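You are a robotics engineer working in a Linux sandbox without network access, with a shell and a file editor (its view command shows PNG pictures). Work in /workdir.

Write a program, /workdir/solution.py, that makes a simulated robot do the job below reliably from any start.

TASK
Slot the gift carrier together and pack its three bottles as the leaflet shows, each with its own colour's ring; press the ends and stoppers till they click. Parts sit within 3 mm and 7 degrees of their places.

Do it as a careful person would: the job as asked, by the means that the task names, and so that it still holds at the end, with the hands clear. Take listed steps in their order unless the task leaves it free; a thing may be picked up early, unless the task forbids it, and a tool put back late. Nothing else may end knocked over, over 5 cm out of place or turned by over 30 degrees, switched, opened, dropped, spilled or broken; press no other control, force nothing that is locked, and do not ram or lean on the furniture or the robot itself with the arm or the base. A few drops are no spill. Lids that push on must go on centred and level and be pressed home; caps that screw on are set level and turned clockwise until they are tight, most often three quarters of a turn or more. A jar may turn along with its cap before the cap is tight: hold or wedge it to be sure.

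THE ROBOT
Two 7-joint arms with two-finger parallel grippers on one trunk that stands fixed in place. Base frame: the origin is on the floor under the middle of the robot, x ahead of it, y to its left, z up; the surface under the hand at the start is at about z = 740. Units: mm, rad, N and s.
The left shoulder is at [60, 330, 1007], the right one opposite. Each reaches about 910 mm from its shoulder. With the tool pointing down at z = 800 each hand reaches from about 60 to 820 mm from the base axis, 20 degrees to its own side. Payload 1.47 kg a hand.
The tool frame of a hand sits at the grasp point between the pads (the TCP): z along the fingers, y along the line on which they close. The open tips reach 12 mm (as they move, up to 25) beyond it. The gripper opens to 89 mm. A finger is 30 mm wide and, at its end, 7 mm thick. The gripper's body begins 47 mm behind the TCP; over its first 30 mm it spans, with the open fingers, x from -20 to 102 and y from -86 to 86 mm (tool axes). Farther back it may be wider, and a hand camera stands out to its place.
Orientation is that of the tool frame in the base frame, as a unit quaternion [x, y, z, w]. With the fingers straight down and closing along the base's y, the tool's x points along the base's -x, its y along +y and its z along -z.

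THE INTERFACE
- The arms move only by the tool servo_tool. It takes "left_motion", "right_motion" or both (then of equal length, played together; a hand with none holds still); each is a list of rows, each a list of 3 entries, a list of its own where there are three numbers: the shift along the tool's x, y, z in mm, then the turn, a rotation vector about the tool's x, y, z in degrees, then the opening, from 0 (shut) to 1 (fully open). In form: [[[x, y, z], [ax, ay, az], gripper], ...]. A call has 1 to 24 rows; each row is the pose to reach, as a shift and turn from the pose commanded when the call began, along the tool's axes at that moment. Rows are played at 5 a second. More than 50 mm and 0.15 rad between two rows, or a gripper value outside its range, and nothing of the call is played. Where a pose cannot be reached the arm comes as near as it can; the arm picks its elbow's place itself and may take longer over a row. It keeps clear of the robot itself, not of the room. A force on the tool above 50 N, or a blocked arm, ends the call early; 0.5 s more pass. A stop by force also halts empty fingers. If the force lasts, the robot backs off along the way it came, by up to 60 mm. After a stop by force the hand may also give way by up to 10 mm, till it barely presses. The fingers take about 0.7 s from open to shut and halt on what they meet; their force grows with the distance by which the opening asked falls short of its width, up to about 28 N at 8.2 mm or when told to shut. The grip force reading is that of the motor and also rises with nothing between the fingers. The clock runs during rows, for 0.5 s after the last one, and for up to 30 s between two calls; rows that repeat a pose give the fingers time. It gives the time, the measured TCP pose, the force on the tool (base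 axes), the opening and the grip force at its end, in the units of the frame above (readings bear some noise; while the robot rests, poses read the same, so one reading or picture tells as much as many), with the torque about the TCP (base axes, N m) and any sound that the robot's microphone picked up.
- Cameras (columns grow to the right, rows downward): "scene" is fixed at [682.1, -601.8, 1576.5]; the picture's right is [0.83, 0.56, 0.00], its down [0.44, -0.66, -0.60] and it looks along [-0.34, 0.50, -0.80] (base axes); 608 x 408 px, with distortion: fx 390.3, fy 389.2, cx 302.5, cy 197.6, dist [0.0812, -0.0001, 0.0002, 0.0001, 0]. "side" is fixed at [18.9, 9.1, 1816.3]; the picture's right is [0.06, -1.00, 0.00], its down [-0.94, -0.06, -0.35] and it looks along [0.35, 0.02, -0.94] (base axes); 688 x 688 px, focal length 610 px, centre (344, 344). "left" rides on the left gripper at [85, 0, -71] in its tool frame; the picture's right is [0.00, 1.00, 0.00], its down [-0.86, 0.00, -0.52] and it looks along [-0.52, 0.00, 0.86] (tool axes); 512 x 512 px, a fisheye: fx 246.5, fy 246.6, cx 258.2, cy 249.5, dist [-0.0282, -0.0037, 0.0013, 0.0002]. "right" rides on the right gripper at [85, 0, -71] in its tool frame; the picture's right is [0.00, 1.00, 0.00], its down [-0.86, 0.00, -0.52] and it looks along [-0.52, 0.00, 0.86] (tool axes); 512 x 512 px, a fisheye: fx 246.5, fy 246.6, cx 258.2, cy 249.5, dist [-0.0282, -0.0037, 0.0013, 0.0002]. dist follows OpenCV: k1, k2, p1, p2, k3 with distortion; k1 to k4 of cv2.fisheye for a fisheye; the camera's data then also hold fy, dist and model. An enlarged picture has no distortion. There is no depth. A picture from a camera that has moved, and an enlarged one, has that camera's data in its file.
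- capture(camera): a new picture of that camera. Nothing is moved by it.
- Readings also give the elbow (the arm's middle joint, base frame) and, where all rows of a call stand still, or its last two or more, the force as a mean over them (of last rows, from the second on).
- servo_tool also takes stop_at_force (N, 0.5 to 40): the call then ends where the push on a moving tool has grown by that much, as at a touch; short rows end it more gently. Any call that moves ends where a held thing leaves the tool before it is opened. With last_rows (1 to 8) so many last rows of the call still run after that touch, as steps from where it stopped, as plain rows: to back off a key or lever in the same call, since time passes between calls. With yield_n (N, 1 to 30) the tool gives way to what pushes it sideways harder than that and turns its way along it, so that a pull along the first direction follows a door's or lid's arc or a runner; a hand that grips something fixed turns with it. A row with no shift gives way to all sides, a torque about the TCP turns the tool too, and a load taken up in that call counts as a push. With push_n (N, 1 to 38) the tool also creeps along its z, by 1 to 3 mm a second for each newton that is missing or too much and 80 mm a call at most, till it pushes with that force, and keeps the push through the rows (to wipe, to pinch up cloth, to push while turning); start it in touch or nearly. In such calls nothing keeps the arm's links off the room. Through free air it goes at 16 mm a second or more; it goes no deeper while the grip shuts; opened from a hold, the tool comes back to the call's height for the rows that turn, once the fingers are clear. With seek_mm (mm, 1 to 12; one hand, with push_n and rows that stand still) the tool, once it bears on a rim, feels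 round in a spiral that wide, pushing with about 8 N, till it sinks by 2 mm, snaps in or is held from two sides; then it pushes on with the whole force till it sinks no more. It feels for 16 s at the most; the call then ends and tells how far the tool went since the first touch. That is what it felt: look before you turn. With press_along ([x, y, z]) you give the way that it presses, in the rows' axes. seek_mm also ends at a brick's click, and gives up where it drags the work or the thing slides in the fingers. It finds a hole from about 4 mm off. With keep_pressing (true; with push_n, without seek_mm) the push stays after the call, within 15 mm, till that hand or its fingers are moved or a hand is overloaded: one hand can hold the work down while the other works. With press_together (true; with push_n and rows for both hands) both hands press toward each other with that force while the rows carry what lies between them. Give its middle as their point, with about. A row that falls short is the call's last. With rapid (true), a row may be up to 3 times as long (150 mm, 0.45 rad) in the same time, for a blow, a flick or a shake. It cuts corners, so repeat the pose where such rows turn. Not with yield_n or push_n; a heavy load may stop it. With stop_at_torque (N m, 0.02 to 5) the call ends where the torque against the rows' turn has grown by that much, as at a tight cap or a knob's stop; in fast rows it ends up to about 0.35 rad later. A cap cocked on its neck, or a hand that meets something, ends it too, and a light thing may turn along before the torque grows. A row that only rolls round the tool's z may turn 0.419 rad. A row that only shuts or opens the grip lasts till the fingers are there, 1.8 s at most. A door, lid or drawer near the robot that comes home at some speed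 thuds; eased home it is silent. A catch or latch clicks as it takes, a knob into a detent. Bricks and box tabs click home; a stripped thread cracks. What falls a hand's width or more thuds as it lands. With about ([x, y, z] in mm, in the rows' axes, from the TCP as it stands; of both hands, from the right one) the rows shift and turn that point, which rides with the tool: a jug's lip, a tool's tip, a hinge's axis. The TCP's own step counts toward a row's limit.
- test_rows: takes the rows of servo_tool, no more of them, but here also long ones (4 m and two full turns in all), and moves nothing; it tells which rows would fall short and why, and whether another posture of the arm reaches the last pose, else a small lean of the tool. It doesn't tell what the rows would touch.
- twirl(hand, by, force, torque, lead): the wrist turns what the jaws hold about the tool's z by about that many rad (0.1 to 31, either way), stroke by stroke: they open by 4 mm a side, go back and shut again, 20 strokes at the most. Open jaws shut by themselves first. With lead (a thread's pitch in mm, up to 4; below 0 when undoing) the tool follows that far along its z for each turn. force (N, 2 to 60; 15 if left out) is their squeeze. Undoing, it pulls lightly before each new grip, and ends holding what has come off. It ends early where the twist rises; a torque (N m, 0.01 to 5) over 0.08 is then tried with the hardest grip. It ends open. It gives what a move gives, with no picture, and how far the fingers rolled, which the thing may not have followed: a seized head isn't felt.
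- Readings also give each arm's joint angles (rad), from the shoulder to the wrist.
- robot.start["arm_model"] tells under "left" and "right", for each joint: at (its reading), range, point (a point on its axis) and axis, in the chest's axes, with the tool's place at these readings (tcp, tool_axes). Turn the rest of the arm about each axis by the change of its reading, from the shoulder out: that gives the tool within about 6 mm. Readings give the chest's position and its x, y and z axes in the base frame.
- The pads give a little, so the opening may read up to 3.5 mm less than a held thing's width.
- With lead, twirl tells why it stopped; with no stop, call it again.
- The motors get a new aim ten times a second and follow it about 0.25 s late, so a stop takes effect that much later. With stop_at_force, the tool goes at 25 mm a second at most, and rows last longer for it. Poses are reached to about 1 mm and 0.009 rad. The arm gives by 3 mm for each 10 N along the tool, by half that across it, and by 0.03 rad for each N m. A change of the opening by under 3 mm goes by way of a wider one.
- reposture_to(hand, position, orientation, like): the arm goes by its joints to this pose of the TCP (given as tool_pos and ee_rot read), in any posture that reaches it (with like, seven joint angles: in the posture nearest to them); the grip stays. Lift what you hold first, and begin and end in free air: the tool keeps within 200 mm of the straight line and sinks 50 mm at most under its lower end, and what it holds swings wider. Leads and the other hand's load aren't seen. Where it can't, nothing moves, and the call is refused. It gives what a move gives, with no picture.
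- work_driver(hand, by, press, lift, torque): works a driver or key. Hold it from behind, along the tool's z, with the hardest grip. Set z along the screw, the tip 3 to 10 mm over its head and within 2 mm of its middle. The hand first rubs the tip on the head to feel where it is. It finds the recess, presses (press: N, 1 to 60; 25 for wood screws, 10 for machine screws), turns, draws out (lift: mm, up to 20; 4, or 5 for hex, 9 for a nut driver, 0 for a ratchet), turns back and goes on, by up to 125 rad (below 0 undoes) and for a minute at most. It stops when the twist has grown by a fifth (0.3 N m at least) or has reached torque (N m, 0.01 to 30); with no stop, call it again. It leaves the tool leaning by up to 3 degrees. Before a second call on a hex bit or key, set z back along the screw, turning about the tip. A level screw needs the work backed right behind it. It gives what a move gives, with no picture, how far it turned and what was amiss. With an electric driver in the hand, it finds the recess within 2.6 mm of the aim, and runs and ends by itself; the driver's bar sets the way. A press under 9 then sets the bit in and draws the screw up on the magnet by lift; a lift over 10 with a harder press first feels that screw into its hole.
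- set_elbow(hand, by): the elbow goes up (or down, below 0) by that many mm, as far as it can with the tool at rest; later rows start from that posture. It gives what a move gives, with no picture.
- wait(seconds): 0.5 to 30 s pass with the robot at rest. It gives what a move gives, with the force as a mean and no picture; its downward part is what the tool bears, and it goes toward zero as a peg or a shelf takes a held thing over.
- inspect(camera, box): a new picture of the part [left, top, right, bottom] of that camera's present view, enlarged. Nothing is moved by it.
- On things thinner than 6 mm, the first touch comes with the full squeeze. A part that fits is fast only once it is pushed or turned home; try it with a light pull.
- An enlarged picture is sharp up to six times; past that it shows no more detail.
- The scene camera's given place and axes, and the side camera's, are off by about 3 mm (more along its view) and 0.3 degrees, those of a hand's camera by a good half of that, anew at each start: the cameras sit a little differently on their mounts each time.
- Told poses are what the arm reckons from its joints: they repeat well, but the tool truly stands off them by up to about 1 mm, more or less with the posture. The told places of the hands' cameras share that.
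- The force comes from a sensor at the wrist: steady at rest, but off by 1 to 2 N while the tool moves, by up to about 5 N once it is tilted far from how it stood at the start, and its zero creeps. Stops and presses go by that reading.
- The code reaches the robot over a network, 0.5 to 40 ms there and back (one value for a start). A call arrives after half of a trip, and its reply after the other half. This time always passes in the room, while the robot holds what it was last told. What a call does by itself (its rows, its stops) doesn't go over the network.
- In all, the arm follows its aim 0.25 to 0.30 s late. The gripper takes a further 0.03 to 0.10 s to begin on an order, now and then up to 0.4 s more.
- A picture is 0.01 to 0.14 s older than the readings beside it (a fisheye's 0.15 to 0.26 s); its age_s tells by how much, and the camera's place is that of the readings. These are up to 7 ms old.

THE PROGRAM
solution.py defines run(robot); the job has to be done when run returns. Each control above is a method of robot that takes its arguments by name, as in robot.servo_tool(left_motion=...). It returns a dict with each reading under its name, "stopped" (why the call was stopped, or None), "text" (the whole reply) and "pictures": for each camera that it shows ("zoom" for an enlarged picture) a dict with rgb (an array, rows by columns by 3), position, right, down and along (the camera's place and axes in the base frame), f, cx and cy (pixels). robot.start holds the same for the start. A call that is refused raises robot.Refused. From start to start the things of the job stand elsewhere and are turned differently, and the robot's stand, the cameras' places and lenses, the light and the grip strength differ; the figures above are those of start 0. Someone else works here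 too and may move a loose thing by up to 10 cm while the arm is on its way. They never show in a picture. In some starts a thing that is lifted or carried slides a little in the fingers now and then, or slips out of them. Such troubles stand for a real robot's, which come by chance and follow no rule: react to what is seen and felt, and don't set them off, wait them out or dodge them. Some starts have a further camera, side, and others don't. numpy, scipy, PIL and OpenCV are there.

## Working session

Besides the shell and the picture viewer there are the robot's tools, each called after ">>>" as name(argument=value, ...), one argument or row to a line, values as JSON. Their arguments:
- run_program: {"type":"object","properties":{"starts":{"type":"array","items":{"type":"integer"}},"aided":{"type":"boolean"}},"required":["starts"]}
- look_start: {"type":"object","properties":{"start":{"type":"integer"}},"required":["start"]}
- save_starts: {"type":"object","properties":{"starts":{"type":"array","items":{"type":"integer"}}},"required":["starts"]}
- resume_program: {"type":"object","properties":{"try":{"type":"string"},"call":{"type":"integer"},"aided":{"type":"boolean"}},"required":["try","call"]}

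Start 0 reads:
clock: 0.0
left_tool_pos: [425.0, 182.6, 1083.0]
left_ee_rot: [0.0, 1.0, 0.0, 0.0]
left_force: [0.0, 0.0, 0.0]
left_torque: [0.0, 0.0, 0.0]
left_grip_width: 88.8
left_grip_force: 0.1
left_joint angles: [0.675, -0.297, -0.244, 2.002, -0.072, 1.428, -2.691]
left_elbow: [38.8, 363.1, 1302.1]
right_tool_pos: [439.9, -143.4, 1003.3]
right_ee_rot: [-0.001, 1.0, 0.0, 0.0]
right_force: [0.0, 0.0, 0.0]
right_torque: [0.0, 0.0, 0.0]
right_grip_width: 88.8
right_grip_force: 0.0
right_joint angles: [1.457, -0.3, -0.901, 2.119, -0.25, 1.222, -2.478]
right_elbow: [95.0, -389.9, 1297.0]
chest position: [-0.0, 0.0, 1006.7]
chest axes: [[1.0, 0.0004, 0.0], [-0.0004, 1.0, 0.0], [0.0, 0.0, 1.0]]
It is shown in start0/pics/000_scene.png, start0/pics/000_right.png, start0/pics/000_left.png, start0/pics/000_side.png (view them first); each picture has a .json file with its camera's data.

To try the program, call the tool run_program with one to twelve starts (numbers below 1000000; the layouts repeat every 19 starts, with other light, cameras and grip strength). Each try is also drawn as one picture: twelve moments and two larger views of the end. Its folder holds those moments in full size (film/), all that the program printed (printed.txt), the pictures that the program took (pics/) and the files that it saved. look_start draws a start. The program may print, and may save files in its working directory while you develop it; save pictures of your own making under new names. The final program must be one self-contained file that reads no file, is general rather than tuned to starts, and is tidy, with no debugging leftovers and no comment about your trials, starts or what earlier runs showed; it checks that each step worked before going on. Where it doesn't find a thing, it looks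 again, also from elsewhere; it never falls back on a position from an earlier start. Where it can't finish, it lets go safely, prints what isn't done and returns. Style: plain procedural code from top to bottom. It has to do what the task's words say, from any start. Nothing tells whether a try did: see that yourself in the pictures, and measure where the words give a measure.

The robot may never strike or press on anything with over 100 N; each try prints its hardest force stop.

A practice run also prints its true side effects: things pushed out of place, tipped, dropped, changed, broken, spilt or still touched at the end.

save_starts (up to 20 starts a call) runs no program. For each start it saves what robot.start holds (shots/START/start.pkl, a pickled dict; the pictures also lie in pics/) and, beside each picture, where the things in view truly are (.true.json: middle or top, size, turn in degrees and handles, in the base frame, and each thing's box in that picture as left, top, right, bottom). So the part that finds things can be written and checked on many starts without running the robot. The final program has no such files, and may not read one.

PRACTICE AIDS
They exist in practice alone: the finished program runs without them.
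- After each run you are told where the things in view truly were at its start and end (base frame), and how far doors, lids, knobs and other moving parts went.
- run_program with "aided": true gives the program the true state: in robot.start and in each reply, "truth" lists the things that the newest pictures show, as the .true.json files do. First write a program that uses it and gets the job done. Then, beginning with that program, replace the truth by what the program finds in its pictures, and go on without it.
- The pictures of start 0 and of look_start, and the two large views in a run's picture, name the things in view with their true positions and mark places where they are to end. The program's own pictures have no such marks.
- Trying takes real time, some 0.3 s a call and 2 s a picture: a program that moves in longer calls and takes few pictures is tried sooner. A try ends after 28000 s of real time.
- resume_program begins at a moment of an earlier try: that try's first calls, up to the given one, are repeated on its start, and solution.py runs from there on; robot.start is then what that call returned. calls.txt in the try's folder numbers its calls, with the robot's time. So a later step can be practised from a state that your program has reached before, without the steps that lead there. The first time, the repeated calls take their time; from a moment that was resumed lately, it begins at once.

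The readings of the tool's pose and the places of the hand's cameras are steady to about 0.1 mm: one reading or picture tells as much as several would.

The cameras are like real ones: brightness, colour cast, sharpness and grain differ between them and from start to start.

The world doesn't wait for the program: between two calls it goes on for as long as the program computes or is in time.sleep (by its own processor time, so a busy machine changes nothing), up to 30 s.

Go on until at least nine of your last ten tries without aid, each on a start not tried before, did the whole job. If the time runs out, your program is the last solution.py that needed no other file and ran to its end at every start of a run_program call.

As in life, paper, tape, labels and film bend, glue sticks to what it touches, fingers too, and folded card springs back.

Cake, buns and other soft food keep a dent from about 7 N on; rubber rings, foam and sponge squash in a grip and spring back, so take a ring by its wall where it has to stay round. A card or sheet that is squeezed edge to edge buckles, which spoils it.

```bash
cd /workdir; ls -laR . | head -60; nproc; free -g; python3 -c "import cv2, scipy, numpy; print(cv2.__version__, scipy.__version__, numpy.__version__)"
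```

```text
.:
total 16
drwxr-xr-x  4 agent agent 4096 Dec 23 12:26 .
drwxr-xr-x 22 root  root  4096 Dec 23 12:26 ..
drwxr-xr-x  2 agent agent 4096 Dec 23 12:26 pics
drwxr-xr-x  3 agent agent 4096 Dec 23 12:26 start0

./pics:
total 8
drwxr-xr-x 2 agent agent 4096 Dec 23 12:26 .
drwxr-xr-x 4 agent agent 4096 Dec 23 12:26 ..

./start0:
total 12
drwxr-xr-x 3 agent agent 4096 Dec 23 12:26 .
drwxr-xr-x 4 agent agent 4096 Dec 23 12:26 ..
drwxr-xr-x 2 agent agent 4096 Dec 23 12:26 pics

./start0/pics:
total 1760
drwxr-xr-x 2 agent agent   4096 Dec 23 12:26 .
drwxr-xr-x 3 agent agent   4096 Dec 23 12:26 ..
-rw-r--r-- 1 agent agent    269 Jan  1  1970 000_left.json
-rw-r--r-- 1 agent agent 365274 Jan  1  1970 000_left.png
-rw-r--r-- 1 agent agent    270 Jan  1  1970 000_right.json
-rw-r--r-- 1 agent agent 414119 Jan  1  1970 000_right.png
-rw-r--r-- 1 agent agent    272 Jan  1  1970 000_scene.json
-rw-r--r-- 1 agent agent 365391 Jan  1  1970 000_scene.png
-rw-r--r-- 1 agent agent    192 Jan  1  1970 000_side.json
-rw-r--r-- 1 agent agent 620248 Jan  1  1970 000_side.png
2
               total        used        free      shared  buff/cache   available
Mem:               3           0           3           0           0           3
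Swap:              0           0           0
4.12.0 1.16.1 2.3.5
```

View /workdir/start0/pics/000_scene.png

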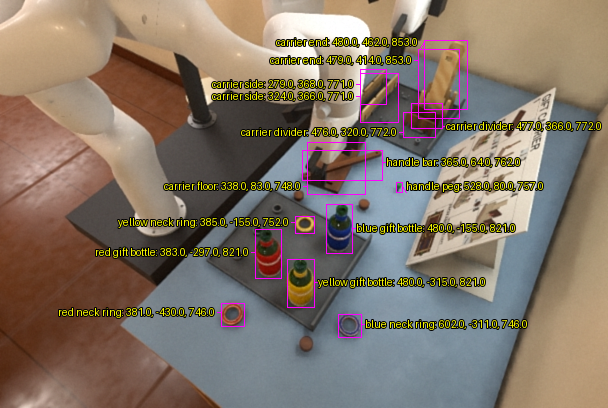

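View /workdir/start0/pics/000_side.png

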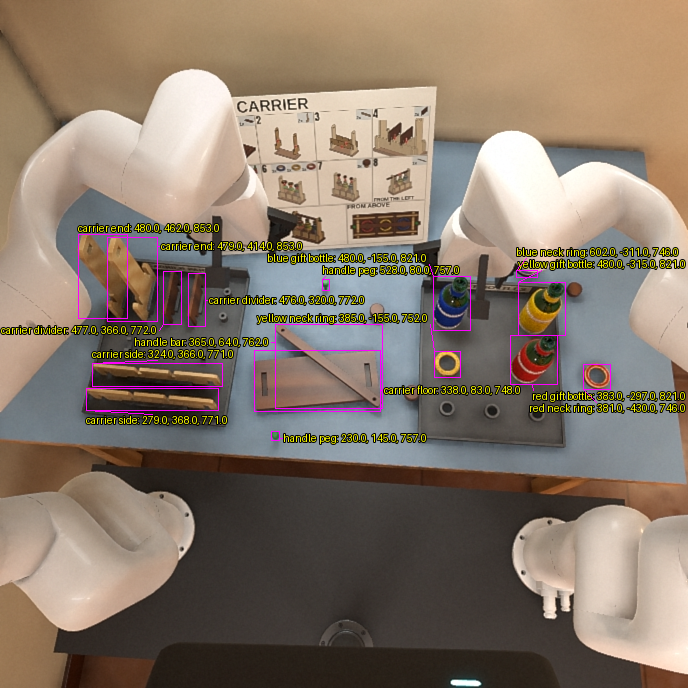

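View /workdir/start0/pics/000_left.png

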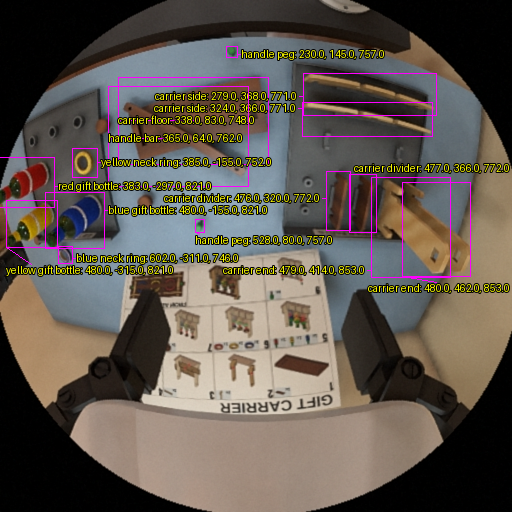

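View /workdir/start0/pics/000_right.png

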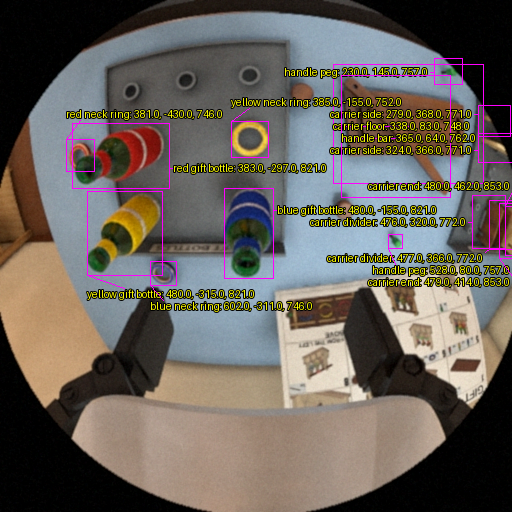

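>>> save_starts(
  starts=[0,1,2,3,4,5,6,7,8,9,10,11,12,13,14,15,16,17,18],
)

```text
shots/0: start.pkl, pics/000_scene.true.json, pics/000_right.true.json, pics/000_left.true.json, pics/000_side.true.json
shots/1: start.pkl, pics/000_scene.true.json, pics/000_right.true.json, pics/000_left.true.json, pics/000_side.true.json
shots/2: start.pkl, pics/000_scene.true.json, pics/000_right.true.json, pics/000_left.true.json, pics/000_side.true.json
shots/3: start.pkl, pics/000_scene.true.json, pics/000_right.true.json, pics/000_left.true.json, pics/000_side.true.json
shots/4: start.pkl, pics/000_scene.true.json, pics/000_right.true.json, pics/000_left.true.json, pics/000_side.true.json
shots/5: start.pkl, pics/000_scene.true.json, pics/000_right.true.json, pics/000_left.true.json, pics/000_side.true.json
shots/6: start.pkl, pics/000_scene.true.json, pics/000_right.true.json, pics/000_left.true.json, pics/000_side.true.json
shots/7: start.pkl, pics/000_scene.true.json, pics/000_right.true.json, pics/000_left.true.json, pics/000_side.true.json
shots/8: start.pkl, pics/000_scene.true.json, pics/000_right.true.json, pics/000_left.true.json, pics/000_side.true.json
shots/9: start.pkl, pics/000_scene.true.json, pics/000_right.true.json, pics/000_left.true.json, pics/000_side.true.json
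shots/10: start.pkl, pics/000_scene.true.json, pics/000_right.true.json, pics/000_left.true.json, pics/000_side.true.json
shots/11: start.pkl, pics/000_scene.true.json, pics/000_right.true.json, pics/000_left.true.json, pics/000_side.true.json
shots/12: start.pkl, pics/000_scene.true.json, pics/000_right.true.json, pics/000_left.true.json, pics/000_side.true.json
shots/13: start.pkl, pics/000_scene.true.json, pics/000_right.true.json, pics/000_left.true.json, pics/000_side.true.json
shots/14: start.pkl, pics/000_scene.true.json, pics/000_right.true.json, pics/000_left.true.json, pics/000_side.true.json
shots/15: start.pkl, pics/000_scene.true.json, pics/000_right.true.json, pics/000_left.true.json, pics/000_side.true.json
shots/16: start.pkl, pics/000_scene.true.json, pics/000_right.true.json, pics/000_left.true.json, pics/000_side.true.json
shots/17: start.pkl, pics/000_scene.true.json, pics/000_right.true.json, pics/000_left.true.json, pics/000_side.true.json
shots/18: start.pkl, pics/000_scene.true.json, pics/000_right.true.json, pics/000_left.true.json, pics/000_side.true.json
```

```bash
cd /workdir; cat start0/pics/*.json; echo; ls -R shots | head -40
```

```text
{"position": [340.4, 181.7, 1154.6], "right": [-0.002, 1.0, 0.0005], "down": [0.8562, 0.0014, 0.5166], "along": [0.5166, 0.0015, -0.8562], "f": 246.5, "cx": 258.2, "cy": 249.5, "fy": 246.6, "dist": [-0.0282, -0.0037, 0.0013, 0.0002], "model": "fisheye", "age_s": 0.183}{"position": [355.0, -144.0, 1074.2], "right": [-0.0031, 1.0, 0.0012], "down": [0.8559, 0.002, 0.5171], "along": [0.5171, 0.0027, -0.8559], "f": 246.5, "cx": 258.2, "cy": 249.5, "fy": 246.6, "dist": [-0.0282, -0.0037, 0.0013, 0.0002], "model": "fisheye", "age_s": 0.159}{"position": [682.1, -601.8, 1576.5], "right": [0.8305, 0.557, 0.0], "down":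 [0.4436, -0.6615, -0.6047], "along": [-0.3368, 0.5022, -0.7965], "f": 390.3, "cx": 302.5, "cy": 197.6, "fy": 389.2, "dist": [0.0812, -0.0001, 0.0002, 0.0001, 0], "model": "radial", "age_s": 0.11}{"position": [18.9, 9.1, 1816.3], "right": [0.062, -0.9981, 0.0], "down": [-0.9359, -0.0581, -0.3475], "along": [0.3469, 0.0215, -0.9377], "f": 609.9, "cx": 344.0, "cy": 344.0, "age_s": 0.098}
shots:
0
1
10
11
12
13
14
15
16
17
18
2
3
4
5
6
7
8
9

shots/0:
pics
start.pkl

shots/0/pics:
000_left.json
000_left.png
000_left.true.json
000_right.json
000_right.png
000_right.true.json
000_scene.json
000_scene.png
000_scene.true.json
000_side.json
000_side.png
000_side.true.json

shots/1:
```

```bash
cd /workdir; cat shots/0/pics/000_side.true.json; echo; python3 -c "
import pickle,pprint
s=pickle.load(open('shots/0/start.pkl','rb'))
for k,v in s.items():
    if k=='pictures':
        for c,p in v.items(): print(c,{a:(b if a!='rgb' else b.shape) for a,b in p.items()})
    else: print(k, v)
"
```

```text
{"time_s": 0.0, "things": [{"name": "carrier floor", "centre": [338.0, 83.0, 748.0], "size": [224.0, 92.0, 16.0], "yaw": -81.0, "tilt": 0, "foot_top_z": [740.0, 756.0], "box": [254, 350, 380, 411]}, {"name": "carrier side", "centre": [279.0, 368.0, 771.0], "size": [224.0, 6.0, 50.0], "yaw": -92.0, "tilt": 0, "foot_top_z": [746.0, 796.0], "box": [86, 388, 218, 410]}, {"name": "carrier divider", "centre": [477.0, 366.0, 772.0], "size": [6.0, 88.0, 52.0], "yaw": -92.0, "tilt": 0, "foot_top_z": [746.0, 798.0], "box": [163, 271, 181, 324]}, {"name": "handle peg", "centre": [528.0, 80.0, 757.0], "size": [13.0, 13.0, 34.0], "yaw": 109.0, "tilt": 0, "foot_top_z": [740.0, 774.0], "box": [322, 279, 329, 290]}, {"name": "carrier side", "centre": [324.0, 366.0, 771.0], "size": [224.0, 6.0, 50.0],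 "yaw": -92.0, "tilt": 0, "foot_top_z": [746.0, 796.0], "box": [92, 363, 222, 386]}, {"name": "carrier divider", "centre": [476.0, 320.0, 772.0], "size": [6.0, 88.0, 52.0], "yaw": -92.0, "tilt": 0, "foot_top_z": [746.0, 798.0], "box": [188, 273, 205, 326]}, {"name": "handle peg", "centre": [230.0, 145.0, 757.0], "size": [13.0, 13.0, 34.0], "yaw": 160.0, "tilt": 0, "foot_top_z": [740.0, 774.0], "box": [271, 431, 279, 440]}, {"name": "handle bar", "centre": [365.0, 64.0, 762.0], "size": [240.0, 16.0, 12.0], "yaw": 56.0, "tilt": 0, "foot_top_z": [756.0, 768.0], "box": [275, 324, 382, 408]}, {"name": "red gift bottle", "centre": [383.0, -297.0, 821.0], "size": [54.0, 54.0, 150.0], "yaw": -130.0, "tilt": 0, "foot_top_z": [746.0, 896.0], "box": [510, 335, 557, 384]}, {"name": "red neck ring", "centre": [381.0, -430.0, 746.0], "size": [46.0, 46.0, 12.0], "yaw": -171.0, "tilt": 0, "foot_top_z": [740.0, 752.0], "box": [583, 364, 610, 389]}, {"name": "yellow gift bottle", "centre": [480.0, -315.0, 821.0], "size": [54.0, 54.0, 150.0], "yaw": -90.0, "tilt": 0, "foot_top_z": [746.0, 896.0], "box": [518, 282, 565, 335]}, {"name": "yellow neck ring", "centre": [385.0, -155.0, 752.0], "size": [46.0, 46.0, 12.0], "yaw": -90.0, "tilt": 0, "foot_top_z": [746.0, 758.0], "box": [434, 351, 460, 377]}, {"name": "blue gift bottle", "centre": [480.0, -155.0, 821.0], "size": [54.0, 54.0, 150.0], "yaw": -90.0, "tilt": 0, "foot_top_z": [746.0, 896.0], "box": [433, 276, 470, 330]}, {"name": "blue neck ring", "centre": [602.0, -311.0, 746.0], "size": [46.0, 46.0, 12.0], "yaw": 39.0, "tilt": 0, "foot_top_z": [740.0, 752.0], "box": [516, 270, 537, 277]}, {"name": "carrier end", "centre": [480.0, 462.0, 853.0], "size": [9.0, 92.0, 214.0], "yaw": -92.0, "tilt": 0, "foot_top_z": [746.0, 960.0], "box": [78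, 234, 127, 318]}, {"name": "carrier end", "centre": [479.0, 414.0, 853.0], "size": [9.0, 92.0, 214.0], "yaw": -92.0, "tilt": 0, "foot_top_z": [746.0, 960.0], "box": [107, 237, 157, 321]}]}
stopped None
text clock: 0.0
left_tool_pos: [425.0, 182.6, 1083.0]
left_ee_rot: [0.0, 1.0, 0.0, 0.0]
left_force: [0.0, 0.0, 0.0]
left_torque: [0.0, 0.0, 0.0]
left_grip_width: 88.8
left_grip_force: 0.1
left_joint angles: [0.675, -0.297, -0.244, 2.002, -0.072, 1.428, -2.691]
left_elbow: [38.8, 363.1, 1302.1]
right_tool_pos: [439.9, -143.4, 1003.3]
right_ee_rot: [-0.001, 1.0, 0.0, 0.0]
right_force: [0.0, 0.0, 0.0]
right_torque: [0.0, 0.0, 0.0]
right_grip_width: 88.8
right_grip_force: 0.0
right_joint angles: [1.457, -0.3, -0.901, 2.119, -0.25, 1.222, -2.478]
right_elbow: [95.0, -389.9, 1297.0]
chest position: [-0.0, 0.0, 1006.7]
chest axes: [[1.0, 0.0004, 0.0], [-0.0004, 1.0, 0.0], [0.0, 0.0, 1.0]]
clock 0.0
left_tool_pos [425.0, 182.6, 1083.0]
left_ee_rot [0.0, 1.0, 0.0, 0.0]
left_force [0.0, 0.0, 0.0]
left_torque [0.0, 0.0, 0.0]
left_grip_width 88.8
left_grip_force 0.1
left_joint angles [0.675, -0.297, -0.244, 2.002, -0.072, 1.428, -2.691]
left_elbow [38.8, 363.1, 1302.1]
right_tool_pos [439.9, -143.4, 1003.3]
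right_ee_rot [-0.001, 1.0, 0.0, 0.0]
right_force [0.0, 0.0, 0.0]
right_torque [0.0, 0.0, 0.0]
right_grip_width 88.8
right_grip_force 0.0
right_joint angles [1.457, -0.3, -0.901, 2.119, -0.25, 1.222, -2.478]
right_elbow [95.0, -389.9, 1297.0]
chest position [-0.0, 0.0, 1006.7]
chest axes [[1.0, 0.0004, 0.0], [-0.0004, 1.0, 0.0], [0.0, 0.0, 1.0]]
scene {'position': array([ 682.1, -601.8, 1576.5]), 'right': array([0.8305, 0.557 , 0.    ]), 'down': array([ 0.4436, -0.6615, -0.6047]), 'along': array([-0.3368,  0.5022, -0.7965]), 'f': 390.3, 'cx': 302.5, 'cy': 197.6, 'fy': 389.2, 'dist': array([ 0.0812, -0.0001,  0.0002,  0.0001,  0.    ]), 'model': 'radial', 'age_s': 0.11, 'rgb': (408, 608, 3)}
right {'position': array([ 355. , -144. , 1074.2]), 'right': array([-0.0031,  1.    ,  0.0012]), 'down': array([0.8559, 0.002 , 0.5171]), 'along': array([ 0.5171,  0.0027, -0.8559]), 'f': 246.5, 'cx': 258.2, 'cy': 249.5, 'fy': 246.6, 'dist': array([-0.0282, -0.0037,  0.0013,  0.0002]), 'model': 'fisheye', 'age_s': 0.159, 'rgb': (512, 512, 3)}
left {'position': array([ 340.4,  181.7, 1154.6]), 'right': array([-2.e-03,  1.e+00,  5.e-04]), 'down': array([0.8562, 0.0014, 0.5166]), 'along': array([ 0.5166,  0.0015, -0.8562]), 'f': 246.5, 'cx': 258.2, 'cy': 249.5, 'fy': 246.6, 'dist': array([-0.0282, -0.0037,  0.0013,  0.0002]), 'model': 'fisheye', 'age_s': 0.183, 'rgb': (512, 512, 3)}
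side {'position': array([  18.9,    9.1, 1816.3]), 'right': array([ 0.062 , -0.9981,  0.    ]), 'down': array([-0.9359, -0.0581, -0.3475]), 'along': array([ 0.3469,  0.0215, -0.9377]), 'f': 609.9, 'cx': 344.0, 'cy': 344.0, 'age_s': 0.098, 'rgb': (688, 688, 3)}
arm_model {'left': {'at': [0.67457, -0.29601, -0.24452, 2.00137, -0.07103, 1.42803, -2.6913], 'range': [[-3.05433, 3.05433], [-2.02458, 2.05949], [-3.05433, 3.05433], [-0.05236, 3.15905], [-3.05433, 3.05433], [-1.65806, 3.10669], [-3.05433, 3.05433]], 'point': [[60.0, 330.0, 0.0], [60.0, 330.0, 0.0], [-6.7, 383.4, 280.3], [39.3, 362.9, 295.1], [356.8, 215.5, 323.0], [356.8, 215.5, 323.0], [425.2, 182.4, 226.0]], 'axis': [[0.0, 0.0, -1.0], [0.6246, 0.781, 0.0], [0.2278, -0.1822, -0.9565], [0.4251, 0.9024, -0.0706], [-0.8911, 0.4309, 0.1421], [0.4353, 0.9003, -0.0003], [0.0, 0.0003, 1.0]], 'slides': [False, False, False, False, False, False, False], 'tcp': [425.2, 182.3, 76.2], 'tool_axes': [[-1.0, 0.0, 0.0], [0.0, 1.0, -0.0003], [0.0, -0.0003, -1.0]]}, 'right': {'at': [1.45665, -0.29985, -0.90111, 2.11918, -0.24888, 1.22173, -2.47802], 'range': [[-3.05433, 3.05433], [-2.02458, 2.05949], [-3.05433, 3.05433], [-0.05236, 3.15905], [-3.05433, 3.05433], [-1.65806, 3.10669], [-3.05433, 3.05433]], 'point': [[60.0, -330.0, 0.0], [60.0, -330.0, 0.0], [50.1, -416.0, 279.9], [94.6, -389.7, 289.6], [380.0, -190.5, 243.2], [380.0, -190.5, 243.2], [439.8, -143.6, 146.2]], 'axis': [[0.0, 0.0, 1.0], [-0.9935, 0.1139, 0.0], [-0.0337, -0.2935, 0.9554], [-0.5314, 0.8149, 0.2316], [0.7399, 0.5796, -0.3416], [-0.6166, 0.7873, 0.0001], [0.0003, 0.0004, -1.0]], 'slides': [False, False, False, False, False, False, False], 'tcp': [439.9, -143.5, -3.6], 'tool_axes': [[-1.0, -0.0009, -0.0003], [-0.0009, 1.0, 0.0004], [0.0003, 0.0004, -1.0]]}}
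```

View /workdir/shots/0/pics/000_side.png

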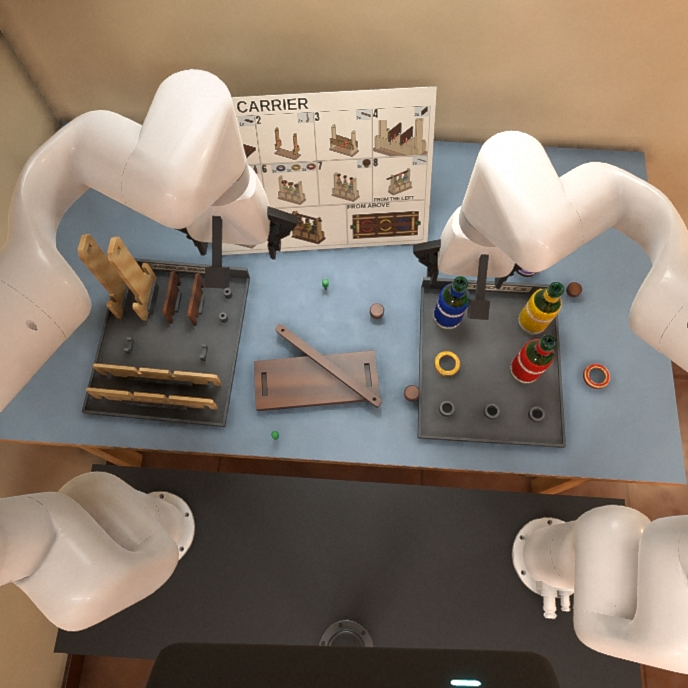

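```bash
cd /workdir; mkdir -p v; cat > mont.py <<'E'
import sys,numpy as np
from PIL import Image, ImageDraw
def montage(files,out,cols,crop=None,scale=1,labels=None):
    ims=[]
    for i,f in enumerate(files):
        im=Image.open(f).convert('RGB') if isinstance(f,str) else Image.fromarray(f)
        if crop: im=im.crop(crop)
        if scale!=1: im=im.resize((int(im.width*scale),int(im.height*scale)),Image.LANCZOS)
        ImageDraw.Draw(im).text((3,3),str(labels[i]) if labels else (f[-30:] if isinstance(f,str) else str(i)),fill=(255,255,0))
        ims.append(im)
    w=max(i.width for i in ims);h=max(i.height for i in ims)
    rows=(len(ims)+cols-1)//cols
    M=Image.new('RGB',(w*cols,h*rows))
    for i,im in enumerate(ims): M.paste(im,((i%cols)*w,(i//cols)*h))
    M.save(out)
E
python3 -c "
from mont import *
montage([f'shots/{i}/pics/000_side.png' for i in range(1,10)],'v/a.png',3,(0,60,688,500),0.9)
montage([f'shots/{i}/pics/000_side.png' for i in range(10,19)],'v/b.png',3,(0,60,688,500),0.9)
"
```

```text
(no output)
```

View /workdir/v/a.png

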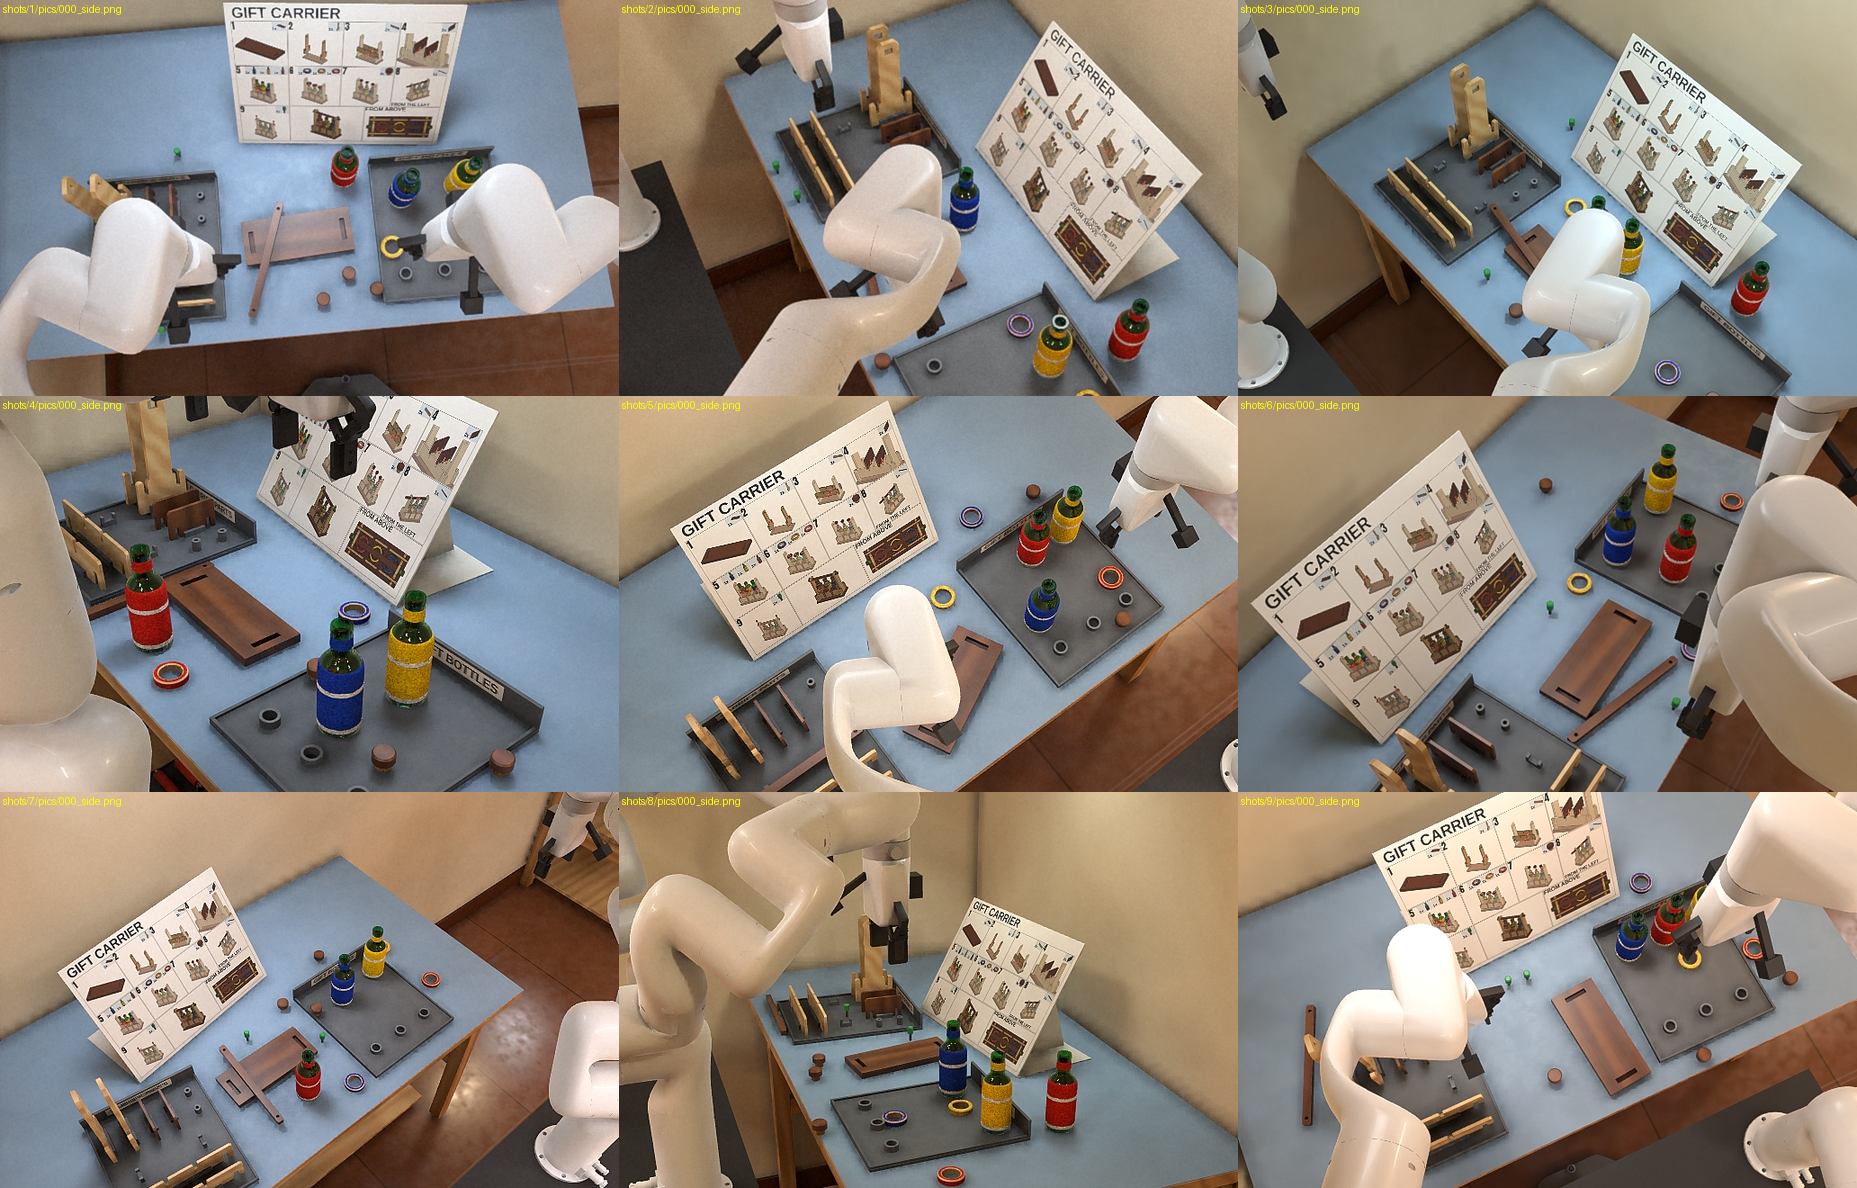

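View /workdir/v/b.png

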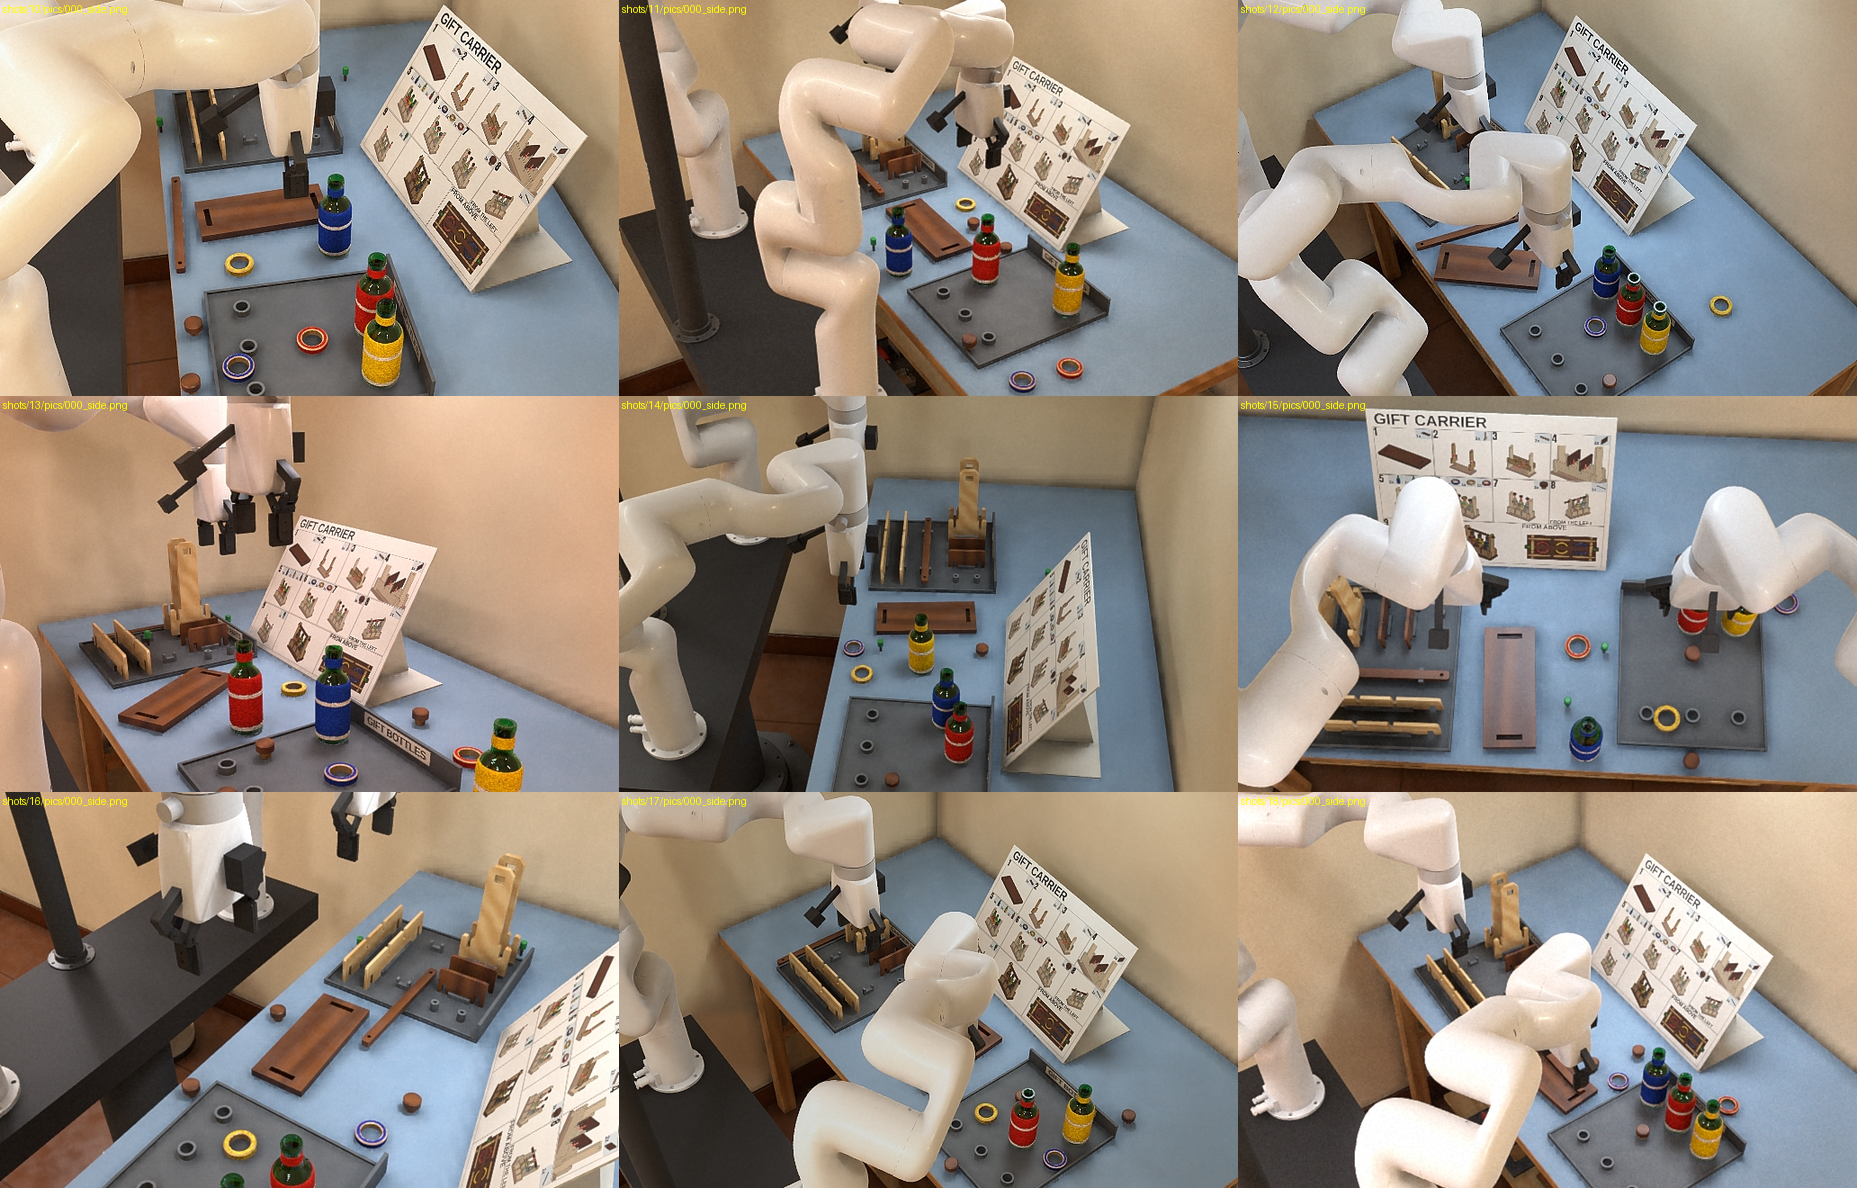

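```bash
cd /workdir; cat > tt.py <<'E'
import json,glob,pickle
def truth(i):
    T={}
    for f in glob.glob(f'shots/{i}/pics/*.true.json'):
        for t in json.load(open(f))['things']:
            T[(t['name'],tuple(t.get('centre',t.get('top'))))]=t
    return [T[k] for k in sorted(T)]
if __name__=='__main__':
  for i in range(19):
    s=pickle.load(open(f'shots/{i}/start.pkl','rb'))
    print('---',i,s['left_tool_pos'],s['left_ee_rot'],s['right_tool_pos'],s['right_ee_rot'],s['chest position'],list(s['pictures']))
    o=[]
    for t in truth(i):
        n=t['name'].replace('carrier ','').replace('handle ','').replace('gift ','').replace('neck ','')
        o.append(f"{n} {[int(x) for x in t['centre']]} {t['yaw']:.0f}"+(f" t{t['tilt']}" if t['tilt'] else ''))
    print('; '.join(o))
E
python3 tt.py
```

```text
--- 0 [425.0, 182.6, 1083.0] [0.0, 1.0, 0.0, 0.0] [439.9, -143.4, 1003.3] [-0.001, 1.0, 0.0, 0.0] [-0.0, 0.0, 1006.7] ['scene', 'right', 'left', 'side']
blue bottle [480, -155, 821] -90; blue ring [602, -311, 746] 39; divider [476, 320, 772] -92; divider [477, 366, 772] -92; end [479, 414, 853] -92; end [480, 462, 853] -92; floor [338, 83, 748] -81; side [279, 368, 771] -92; side [324, 366, 771] -92; bar [365, 64, 762] 56; peg [230, 145, 757] 160; peg [528, 80, 757] 109; red bottle [383, -297, 821] -130; red ring [381, -430, 746] -171; yellow bottle [480, -315, 821] -90; yellow ring [385, -155, 752] -90
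--- 1 [444.7, 272.0, 1053.3] [0.0, 1.0, 0.0, 0.0] [447.3, -116.9, 1047.9] [0.0, 1.0, 0.0, 0.0] [0.1, -0.1, 1007.0] ['scene', 'right', 'left', 'side']
blue bottle [613, -114, 821] -180; blue ring [597, -386, 746] -40; divider [625, 353, 772] -90; divider [625, 399, 772] -90; end [625, 447, 853] -90; end [625, 495, 853] -90; floor [548, 107, 748] -86; side [427, 395, 771] -90; side [472, 395, 771] -90; bar [504, 174, 762] -18; peg [381, 391, 757] -133; peg [748, 341, 757] 79; red bottle [669, 0, 815] -24; red ring [528, -182, 752] -149; yellow bottle [624, -233, 821] 68; yellow ring [507, -84, 752] -179
--- 2 [425.8, 181.0, 1075.2] [-0.001, 1.0, 0.0, 0.0] [404.0, -225.8, 1029.3] [0.0, 1.0, 0.0, 0.001] [-0.0, -0.0, 1006.9] ['scene', 'right', 'left', 'side']
blue bottle [639, 49, 815] 71; blue ring [619, -200, 752] -80; divider [625, 253, 772] -90; divider [625, 299, 772] -90; end [625, 347, 853] -90; end [625, 395, 853] -90; floor [530, 31, 748] -89; side [427, 295, 771] -90; side [472, 295, 771] -90; bar [431, 19, 746] 78; peg [363, 325, 757] 59; peg [374, 236, 757] -75; red bottle [757, -314, 815] -55; red ring [493, -376, 752] 29; yellow bottle [625, -286, 821] -32; yellow ring [646, -376, 752] -131
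--- 3 [346.6, 609.9, 1002.4] [0.0, 1.0, 0.0, 0.0] [443.6, -131.2, 1013.5] [-0.001, 1.0, 0.0, 0.0] [0.1, 0.3, 1007.0] ['scene', 'right', 'left', 'side']
blue bottle [696, 82, 815] -89; blue ring [595, -209, 752] -84; divider [677, 322, 772] -92; divider [678, 368, 772] -92; end [679, 416, 853] -92; end [681, 464, 853] -92; floor [590, 76, 748] -92; side [480, 369, 771] -92; side [525, 368, 771] -92; bar [575, 164, 762] -100; peg [484, 164, 757] -7; peg [869, 332, 757] -171; red bottle [808, -212, 815] 94; red ring [500, -278, 752] -53; yellow bottle [706, 4, 815] -21; yellow ring [725, 168, 746] 27
--- 4 [482.1, 229.2, 1001.3] [0.0, 1.0, 0.0, 0.001] [448.1, -113.4, 1053.8] [-0.001, 1.0, 0.001, 0.001] [0.1, -0.2, 1007.0] ['scene', 'right', 'left', 'side']
blue bottle [412, -210, 821] 180; blue ring [581, -45, 746] 105; divider [525, 303, 772] -90; divider [525, 349, 772] -90; end [525, 397, 853] -90; end [525, 445, 853] -90; floor [438, 67, 748] -91; side [327, 345, 771] -90; side [372, 345, 771] -90; bar [372, 191, 746] -179; peg [273, 451, 757] 22; peg [338, 152, 757] -95; red bottle [323, 80, 815] -57; red ring [303, -2, 746] 8; yellow bottle [513, -221, 821] 164; yellow ring [340, -434, 746] -27
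--- 5 [443.3, 133.9, 1060.7] [0.0, 1.0, 0.0, 0.001] [484.4, -340.9, 989.7] [-0.001, 1.0, 0.0, 0.0] [0.0, 0.2, 1007.0] ['scene', 'right', 'left', 'side']
blue bottle [504, -205, 821] -45; blue ring [752, -242, 746] -58; divider [625, 253, 772] -90; divider [625, 299, 772] -90; end [625, 347, 853] -90; end [625, 395, 853] -90; floor [492, 0, 748] 117; side [427, 295, 771] -90; side [472, 295, 771] -90; bar [527, 295, 762] -90; peg [368, 184, 757] 3; peg [620, 13, 757] 136; red bottle [617, -280, 821] -89; red ring [489, -369, 752] 144; yellow bottle [618, -360, 821] -89; yellow ring [648, -93, 746] 129
--- 6 [388.4, 47.9, 1063.4] [0.0, 1.0, 0.001, 0.0] [460.9, -322.0, 1004.3] [0.0, 1.0, 0.0, 0.0] [-0.0, -0.1, 1006.8] ['scene', 'right', 'left', 'side']
blue bottle [680, -305, 821] -90; blue ring [463, -203, 746] 62; divider [675, 153, 772] -90; divider [675, 199, 772] -90; end [675, 247, 853] -90; end [675, 295, 853] -90; floor [595, -95, 748] -90; side [477, 195, 771] -90; side [522, 195, 771] -90; bar [516, -52, 746] 73; peg [440, -83, 757] 124; peg [717, -129, 757] -73; red bottle [571, -328, 821] -98; red ring [559, -564, 746] 75; yellow bottle [680, -465, 821] -90; yellow ring [706, -213, 746] 150
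--- 7 [276.3, 528.0, 1088.5] [0.0, 1.0, 0.0, 0.0] [511.9, -759.0, 989.8] [0.0, 1.0, 0.0, 0.001] [-0.0, -0.1, 1006.9] ['scene', 'right', 'left', 'side']
blue bottle [664, -245, 821] 42; blue ring [467, -108, 746] 121; divider [663, 250, 772] -97; divider [669, 296, 772] -97; end [675, 343, 853] -97; end [681, 391, 853] -97; floor [627, 15, 748] -90; side [472, 317, 771] -97; side [517, 311, 771] -97; bar [608, 77, 762] -3; peg [601, -127, 757] -133; peg [718, 5, 757] -23; red bottle [518, -14, 815] 116; red ring [566, -462, 746] -105; yellow bottle [680, -365, 821] -90; yellow ring [728, -444, 746] 179
--- 8 [372.4, 121.4, 1075.9] [-0.001, 1.0, 0.0, 0.0] [422.5, -250.6, 1091.3] [-0.001, 1.0, 0.0, 0.001] [0.1, -0.1, 1007.0] ['scene', 'right', 'left', 'side']
blue bottle [580, -155, 821] -90; blue ring [436, -225, 752] -130; divider [573, 265, 772] -93; divider [576, 311, 772] -93; end [578, 359, 853] -93; end [581, 407, 853] -93; floor [537, 32, 748] -173; side [378, 318, 771] -93; side [423, 315, 771] -93; bar [334, 369, 748] -92 t90; peg [491, 295, 763] 47; peg [591, 124, 757] 113; red bottle [716, -341, 815] 32; red ring [465, -431, 746] -97; yellow bottle [600, -313, 821] -113; yellow ring [566, -229, 752] -19
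--- 9 [446.7, 121.7, 981.3] [-0.001, 1.0, 0.0, 0.0] [377.8, -268.0, 1091.1] [0.001, 1.0, -0.001, 0.001] [-0.1, 0.2, 1006.9] ['scene', 'right', 'left', 'side']
blue bottle [530, -255, 821] -90; blue ring [658, -351, 746] -101; divider [525, 203, 772] -90; divider [525, 249, 772] -90; end [525, 297, 853] -90; end [525, 345, 853] -90; floor [392, -123, 748] -175; side [327, 245, 771] -90; side [372, 245, 771] -90; bar [580, 413, 746] -21; peg [564, -44, 757] 159; peg [569, -6, 757] -91; red bottle [530, -335, 821] -90; red ring [426, -491, 746] 144; yellow bottle [530, -415, 821] -90; yellow ring [461, -359, 752] 77
--- 10 [478.9, 236.4, 995.5] [-0.001, 1.0, 0.001, 0.001] [424.7, -184.1, 1042.0] [0.0, 1.0, 0.0, 0.001] [-0.0, 0.1, 1006.9] ['scene', 'right', 'left', 'side']
blue bottle [520, -36, 815] 102; blue ring [331, -269, 752] -12; divider [515, 350, 772] -89; divider [516, 304, 772] -89; end [513, 446, 853] -89; end [514, 398, 853] -89; floor [413, 69, 748] -177; side [317, 341, 771] -89; side [362, 342, 771] -89; bar [267, 71, 746] -92; peg [253, 350, 757] 28; peg [646, 466, 757] -58; red bottle [539, -227, 821] 73; red ring [445, -237, 752] -96; yellow bottle [530, -315, 821] -90; yellow ring [359, -52, 746] 73
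--- 11 [414.8, 205.2, 1086.2] [0.0, 1.0, 0.0, 0.0] [448.4, -115.3, 1023.4] [0.0, 1.0, 0.0, 0.0] [0.0, -0.1, 1007.2] ['scene', 'right', 'left', 'side']
blue bottle [319, -32, 815] -166; blue ring [341, -434, 746] 93; divider [518, 299, 772] -92; divider [520, 345, 772] -92; end [522, 393, 853] -92; end [523, 441, 853] -92; floor [444, 64, 748] -90; side [322, 348, 771] -92; side [367, 347, 771] -92; bar [422, 344, 762] -92; peg [307, 60, 757] 31; peg [707, 307, 757] 105; red bottle [451, -152, 821] 58; red ring [433, -449, 746] 68; yellow bottle [530, -315, 821] -90; yellow ring [572, 109, 746] -116
--- 12 [463.0, 6.6, 1031.8] [-0.001, 1.0, 0.0, 0.0] [393.6, -360.6, 1075.9] [-0.001, 1.0, 0.0, 0.0] [-0.2, 0.1, 1007.0] ['scene', 'right', 'left', 'side']
blue bottle [580, -305, 821] -90; blue ring [508, -367, 752] 90; divider [571, 220, 772] -83; divider [577, 175, 772] -83; end [559, 316, 853] -83; end [565, 268, 853] -83; floor [410, -111, 748] 139; side [375, 191, 771] -83; side [420, 197, 771] -83; bar [423, -4, 746] 166; peg [490, 105, 763] -81; peg [520, 135, 763] -52; red bottle [580, -385, 821] -90; red ring [425, -587, 746] 118; yellow bottle [580, -465, 821] -90; yellow ring [757, -473, 746] -32
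--- 13 [530.6, 197.9, 981.1] [0.0, 1.0, 0.0, 0.0] [419.2, -196.9, 1078.3] [0.0, 1.0, 0.0, 0.001] [-0.1, -0.0, 1007.2] ['scene', 'right', 'left', 'side']
blue bottle [530, -205, 821] -90; blue ring [475, -306, 752] -172; divider [525, 253, 772] -90; divider [525, 299, 772] -90; end [525, 347, 853] -90; end [525, 395, 853] -90; floor [384, 53, 748] 33; side [327, 295, 771] -90; side [372, 295, 771] -90; bar [448, 438, 746] -179; peg [422, 340, 763] 22; peg [624, 364, 757] -21; red bottle [435, -99, 815] -66; red ring [667, -362, 746] 53; yellow bottle [569, -493, 815] 37; yellow ring [572, -19, 746] 54
--- 14 [374.1, 115.0, 1065.6] [0.0, 1.0, 0.0, 0.0] [419.5, -195.8, 1064.0] [0.0, 1.0, 0.0, 0.0] [-0.2, -0.1, 1007.2] ['scene', 'right', 'left', 'side']
blue bottle [599, -254, 821] -32; blue ring [383, -65, 746] -150; divider [612, 274, 772] -87; divider [614, 228, 772] -87; end [607, 370, 853] -87; end [610, 322, 853] -87; floor [533, 41, 748] 6; side [414, 260, 771] -87; side [459, 262, 771] -87; bar [514, 265, 762] -87; peg [443, -62, 757] -29; peg [808, 203, 757] 16; red bottle [630, -335, 821] -90; red ring [497, -513, 746] -134; yellow bottle [536, -103, 815] -43; yellow ring [412, -140, 746] -86
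--- 15 [411.7, 211.4, 1054.9] [-0.001, 1.0, 0.0, 0.0] [437.5, -151.9, 1024.3] [0.001, 1.0, 0.001, 0.0] [-0.0, 0.0, 1007.0] ['scene', 'right', 'left', 'side']
blue bottle [286, 1, 815] -126; blue ring [580, -360, 746] -102; divider [494, 370, 772] -89; divider [495, 324, 772] -89; end [493, 418, 853] -89; end [493, 466, 853] -89; floor [389, 138, 748] -176; side [296, 363, 771] -89; side [341, 364, 771] -89; bar [396, 365, 762] -89; peg [362, 34, 757] -155; peg [467, -28, 757] -95; red bottle [530, -185, 821] -90; red ring [472, 20, 746] 92; yellow bottle [530, -265, 821] -90; yellow ring [343, -140, 752] -117
--- 16 [431.2, 168.5, 1060.7] [-0.001, 1.0, 0.0, 0.0] [434.0, -160.7, 1072.5] [0.0, 1.0, 0.0, 0.001] [-0.0, 0.1, 1006.9] ['scene', 'right', 'left', 'side']
blue bottle [711, -260, 815] 146; blue ring [596, -62, 746] -178; divider [572, 339, 772] -89; divider [573, 293, 772] -89; end [571, 435, 853] -89; end [572, 387, 853] -89; floor [420, 53, 748] 92; side [374, 333, 771] -89; side [419, 333, 771] -89; bar [501, 207, 757] -92; peg [351, 318, 763] 168; peg [614, 487, 757] 48; red bottle [580, -235, 821] -90; red ring [478, -390, 746] 79; yellow bottle [558, -315, 821] -123; yellow ring [455, -186, 752] -122
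--- 17 [438.3, 149.0, 1062.1] [-0.001, 1.0, 0.0, 0.0] [440.4, -141.2, 997.2] [0.0, 1.0, 0.0, 0.0] [0.0, 0.1, 1007.0] ['scene', 'right', 'left', 'side']
blue bottle [575, 139, 815] -5; blue ring [555, -336, 752] 165; divider [625, 303, 772] -90; divider [625, 349, 772] -90; end [625, 397, 853] -90; end [625, 445, 853] -90; floor [565, 8, 748] 5; side [427, 345, 771] -90; side [472, 345, 771] -90; bar [527, 488, 746] -180; peg [671, 141, 757] -51; peg [699, 99, 757] 115; red bottle [537, -258, 821] 13; red ring [422, -416, 746] 69; yellow bottle [630, -315, 821] -90; yellow ring [519, -167, 752] -123
--- 18 [405.2, 223.8, 1091.0] [0.0, 1.0, -0.001, 0.0] [451.2, -105.6, 1004.7] [0.001, 1.0, 0.001, 0.001] [-0.0, -0.0, 1006.9] ['scene', 'right', 'left', 'side']
blue bottle [680, -105, 821] -90; blue ring [650, -26, 746] 116; divider [675, 353, 772] -93; divider [678, 399, 772] -93; end [680, 447, 853] -93; end [682, 495, 853] -93; floor [538, 81, 748] -83; side [480, 405, 771] -93; side [525, 403, 771] -93; bar [561, 105, 762] -90; peg [427, 112, 757] -61; peg [698, 190, 757] 103; red bottle [680, -185, 821] -90; red ring [799, -207, 746] 64; yellow bottle [680, -265, 821] -90; yellow ring [588, -391, 746] -173
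```

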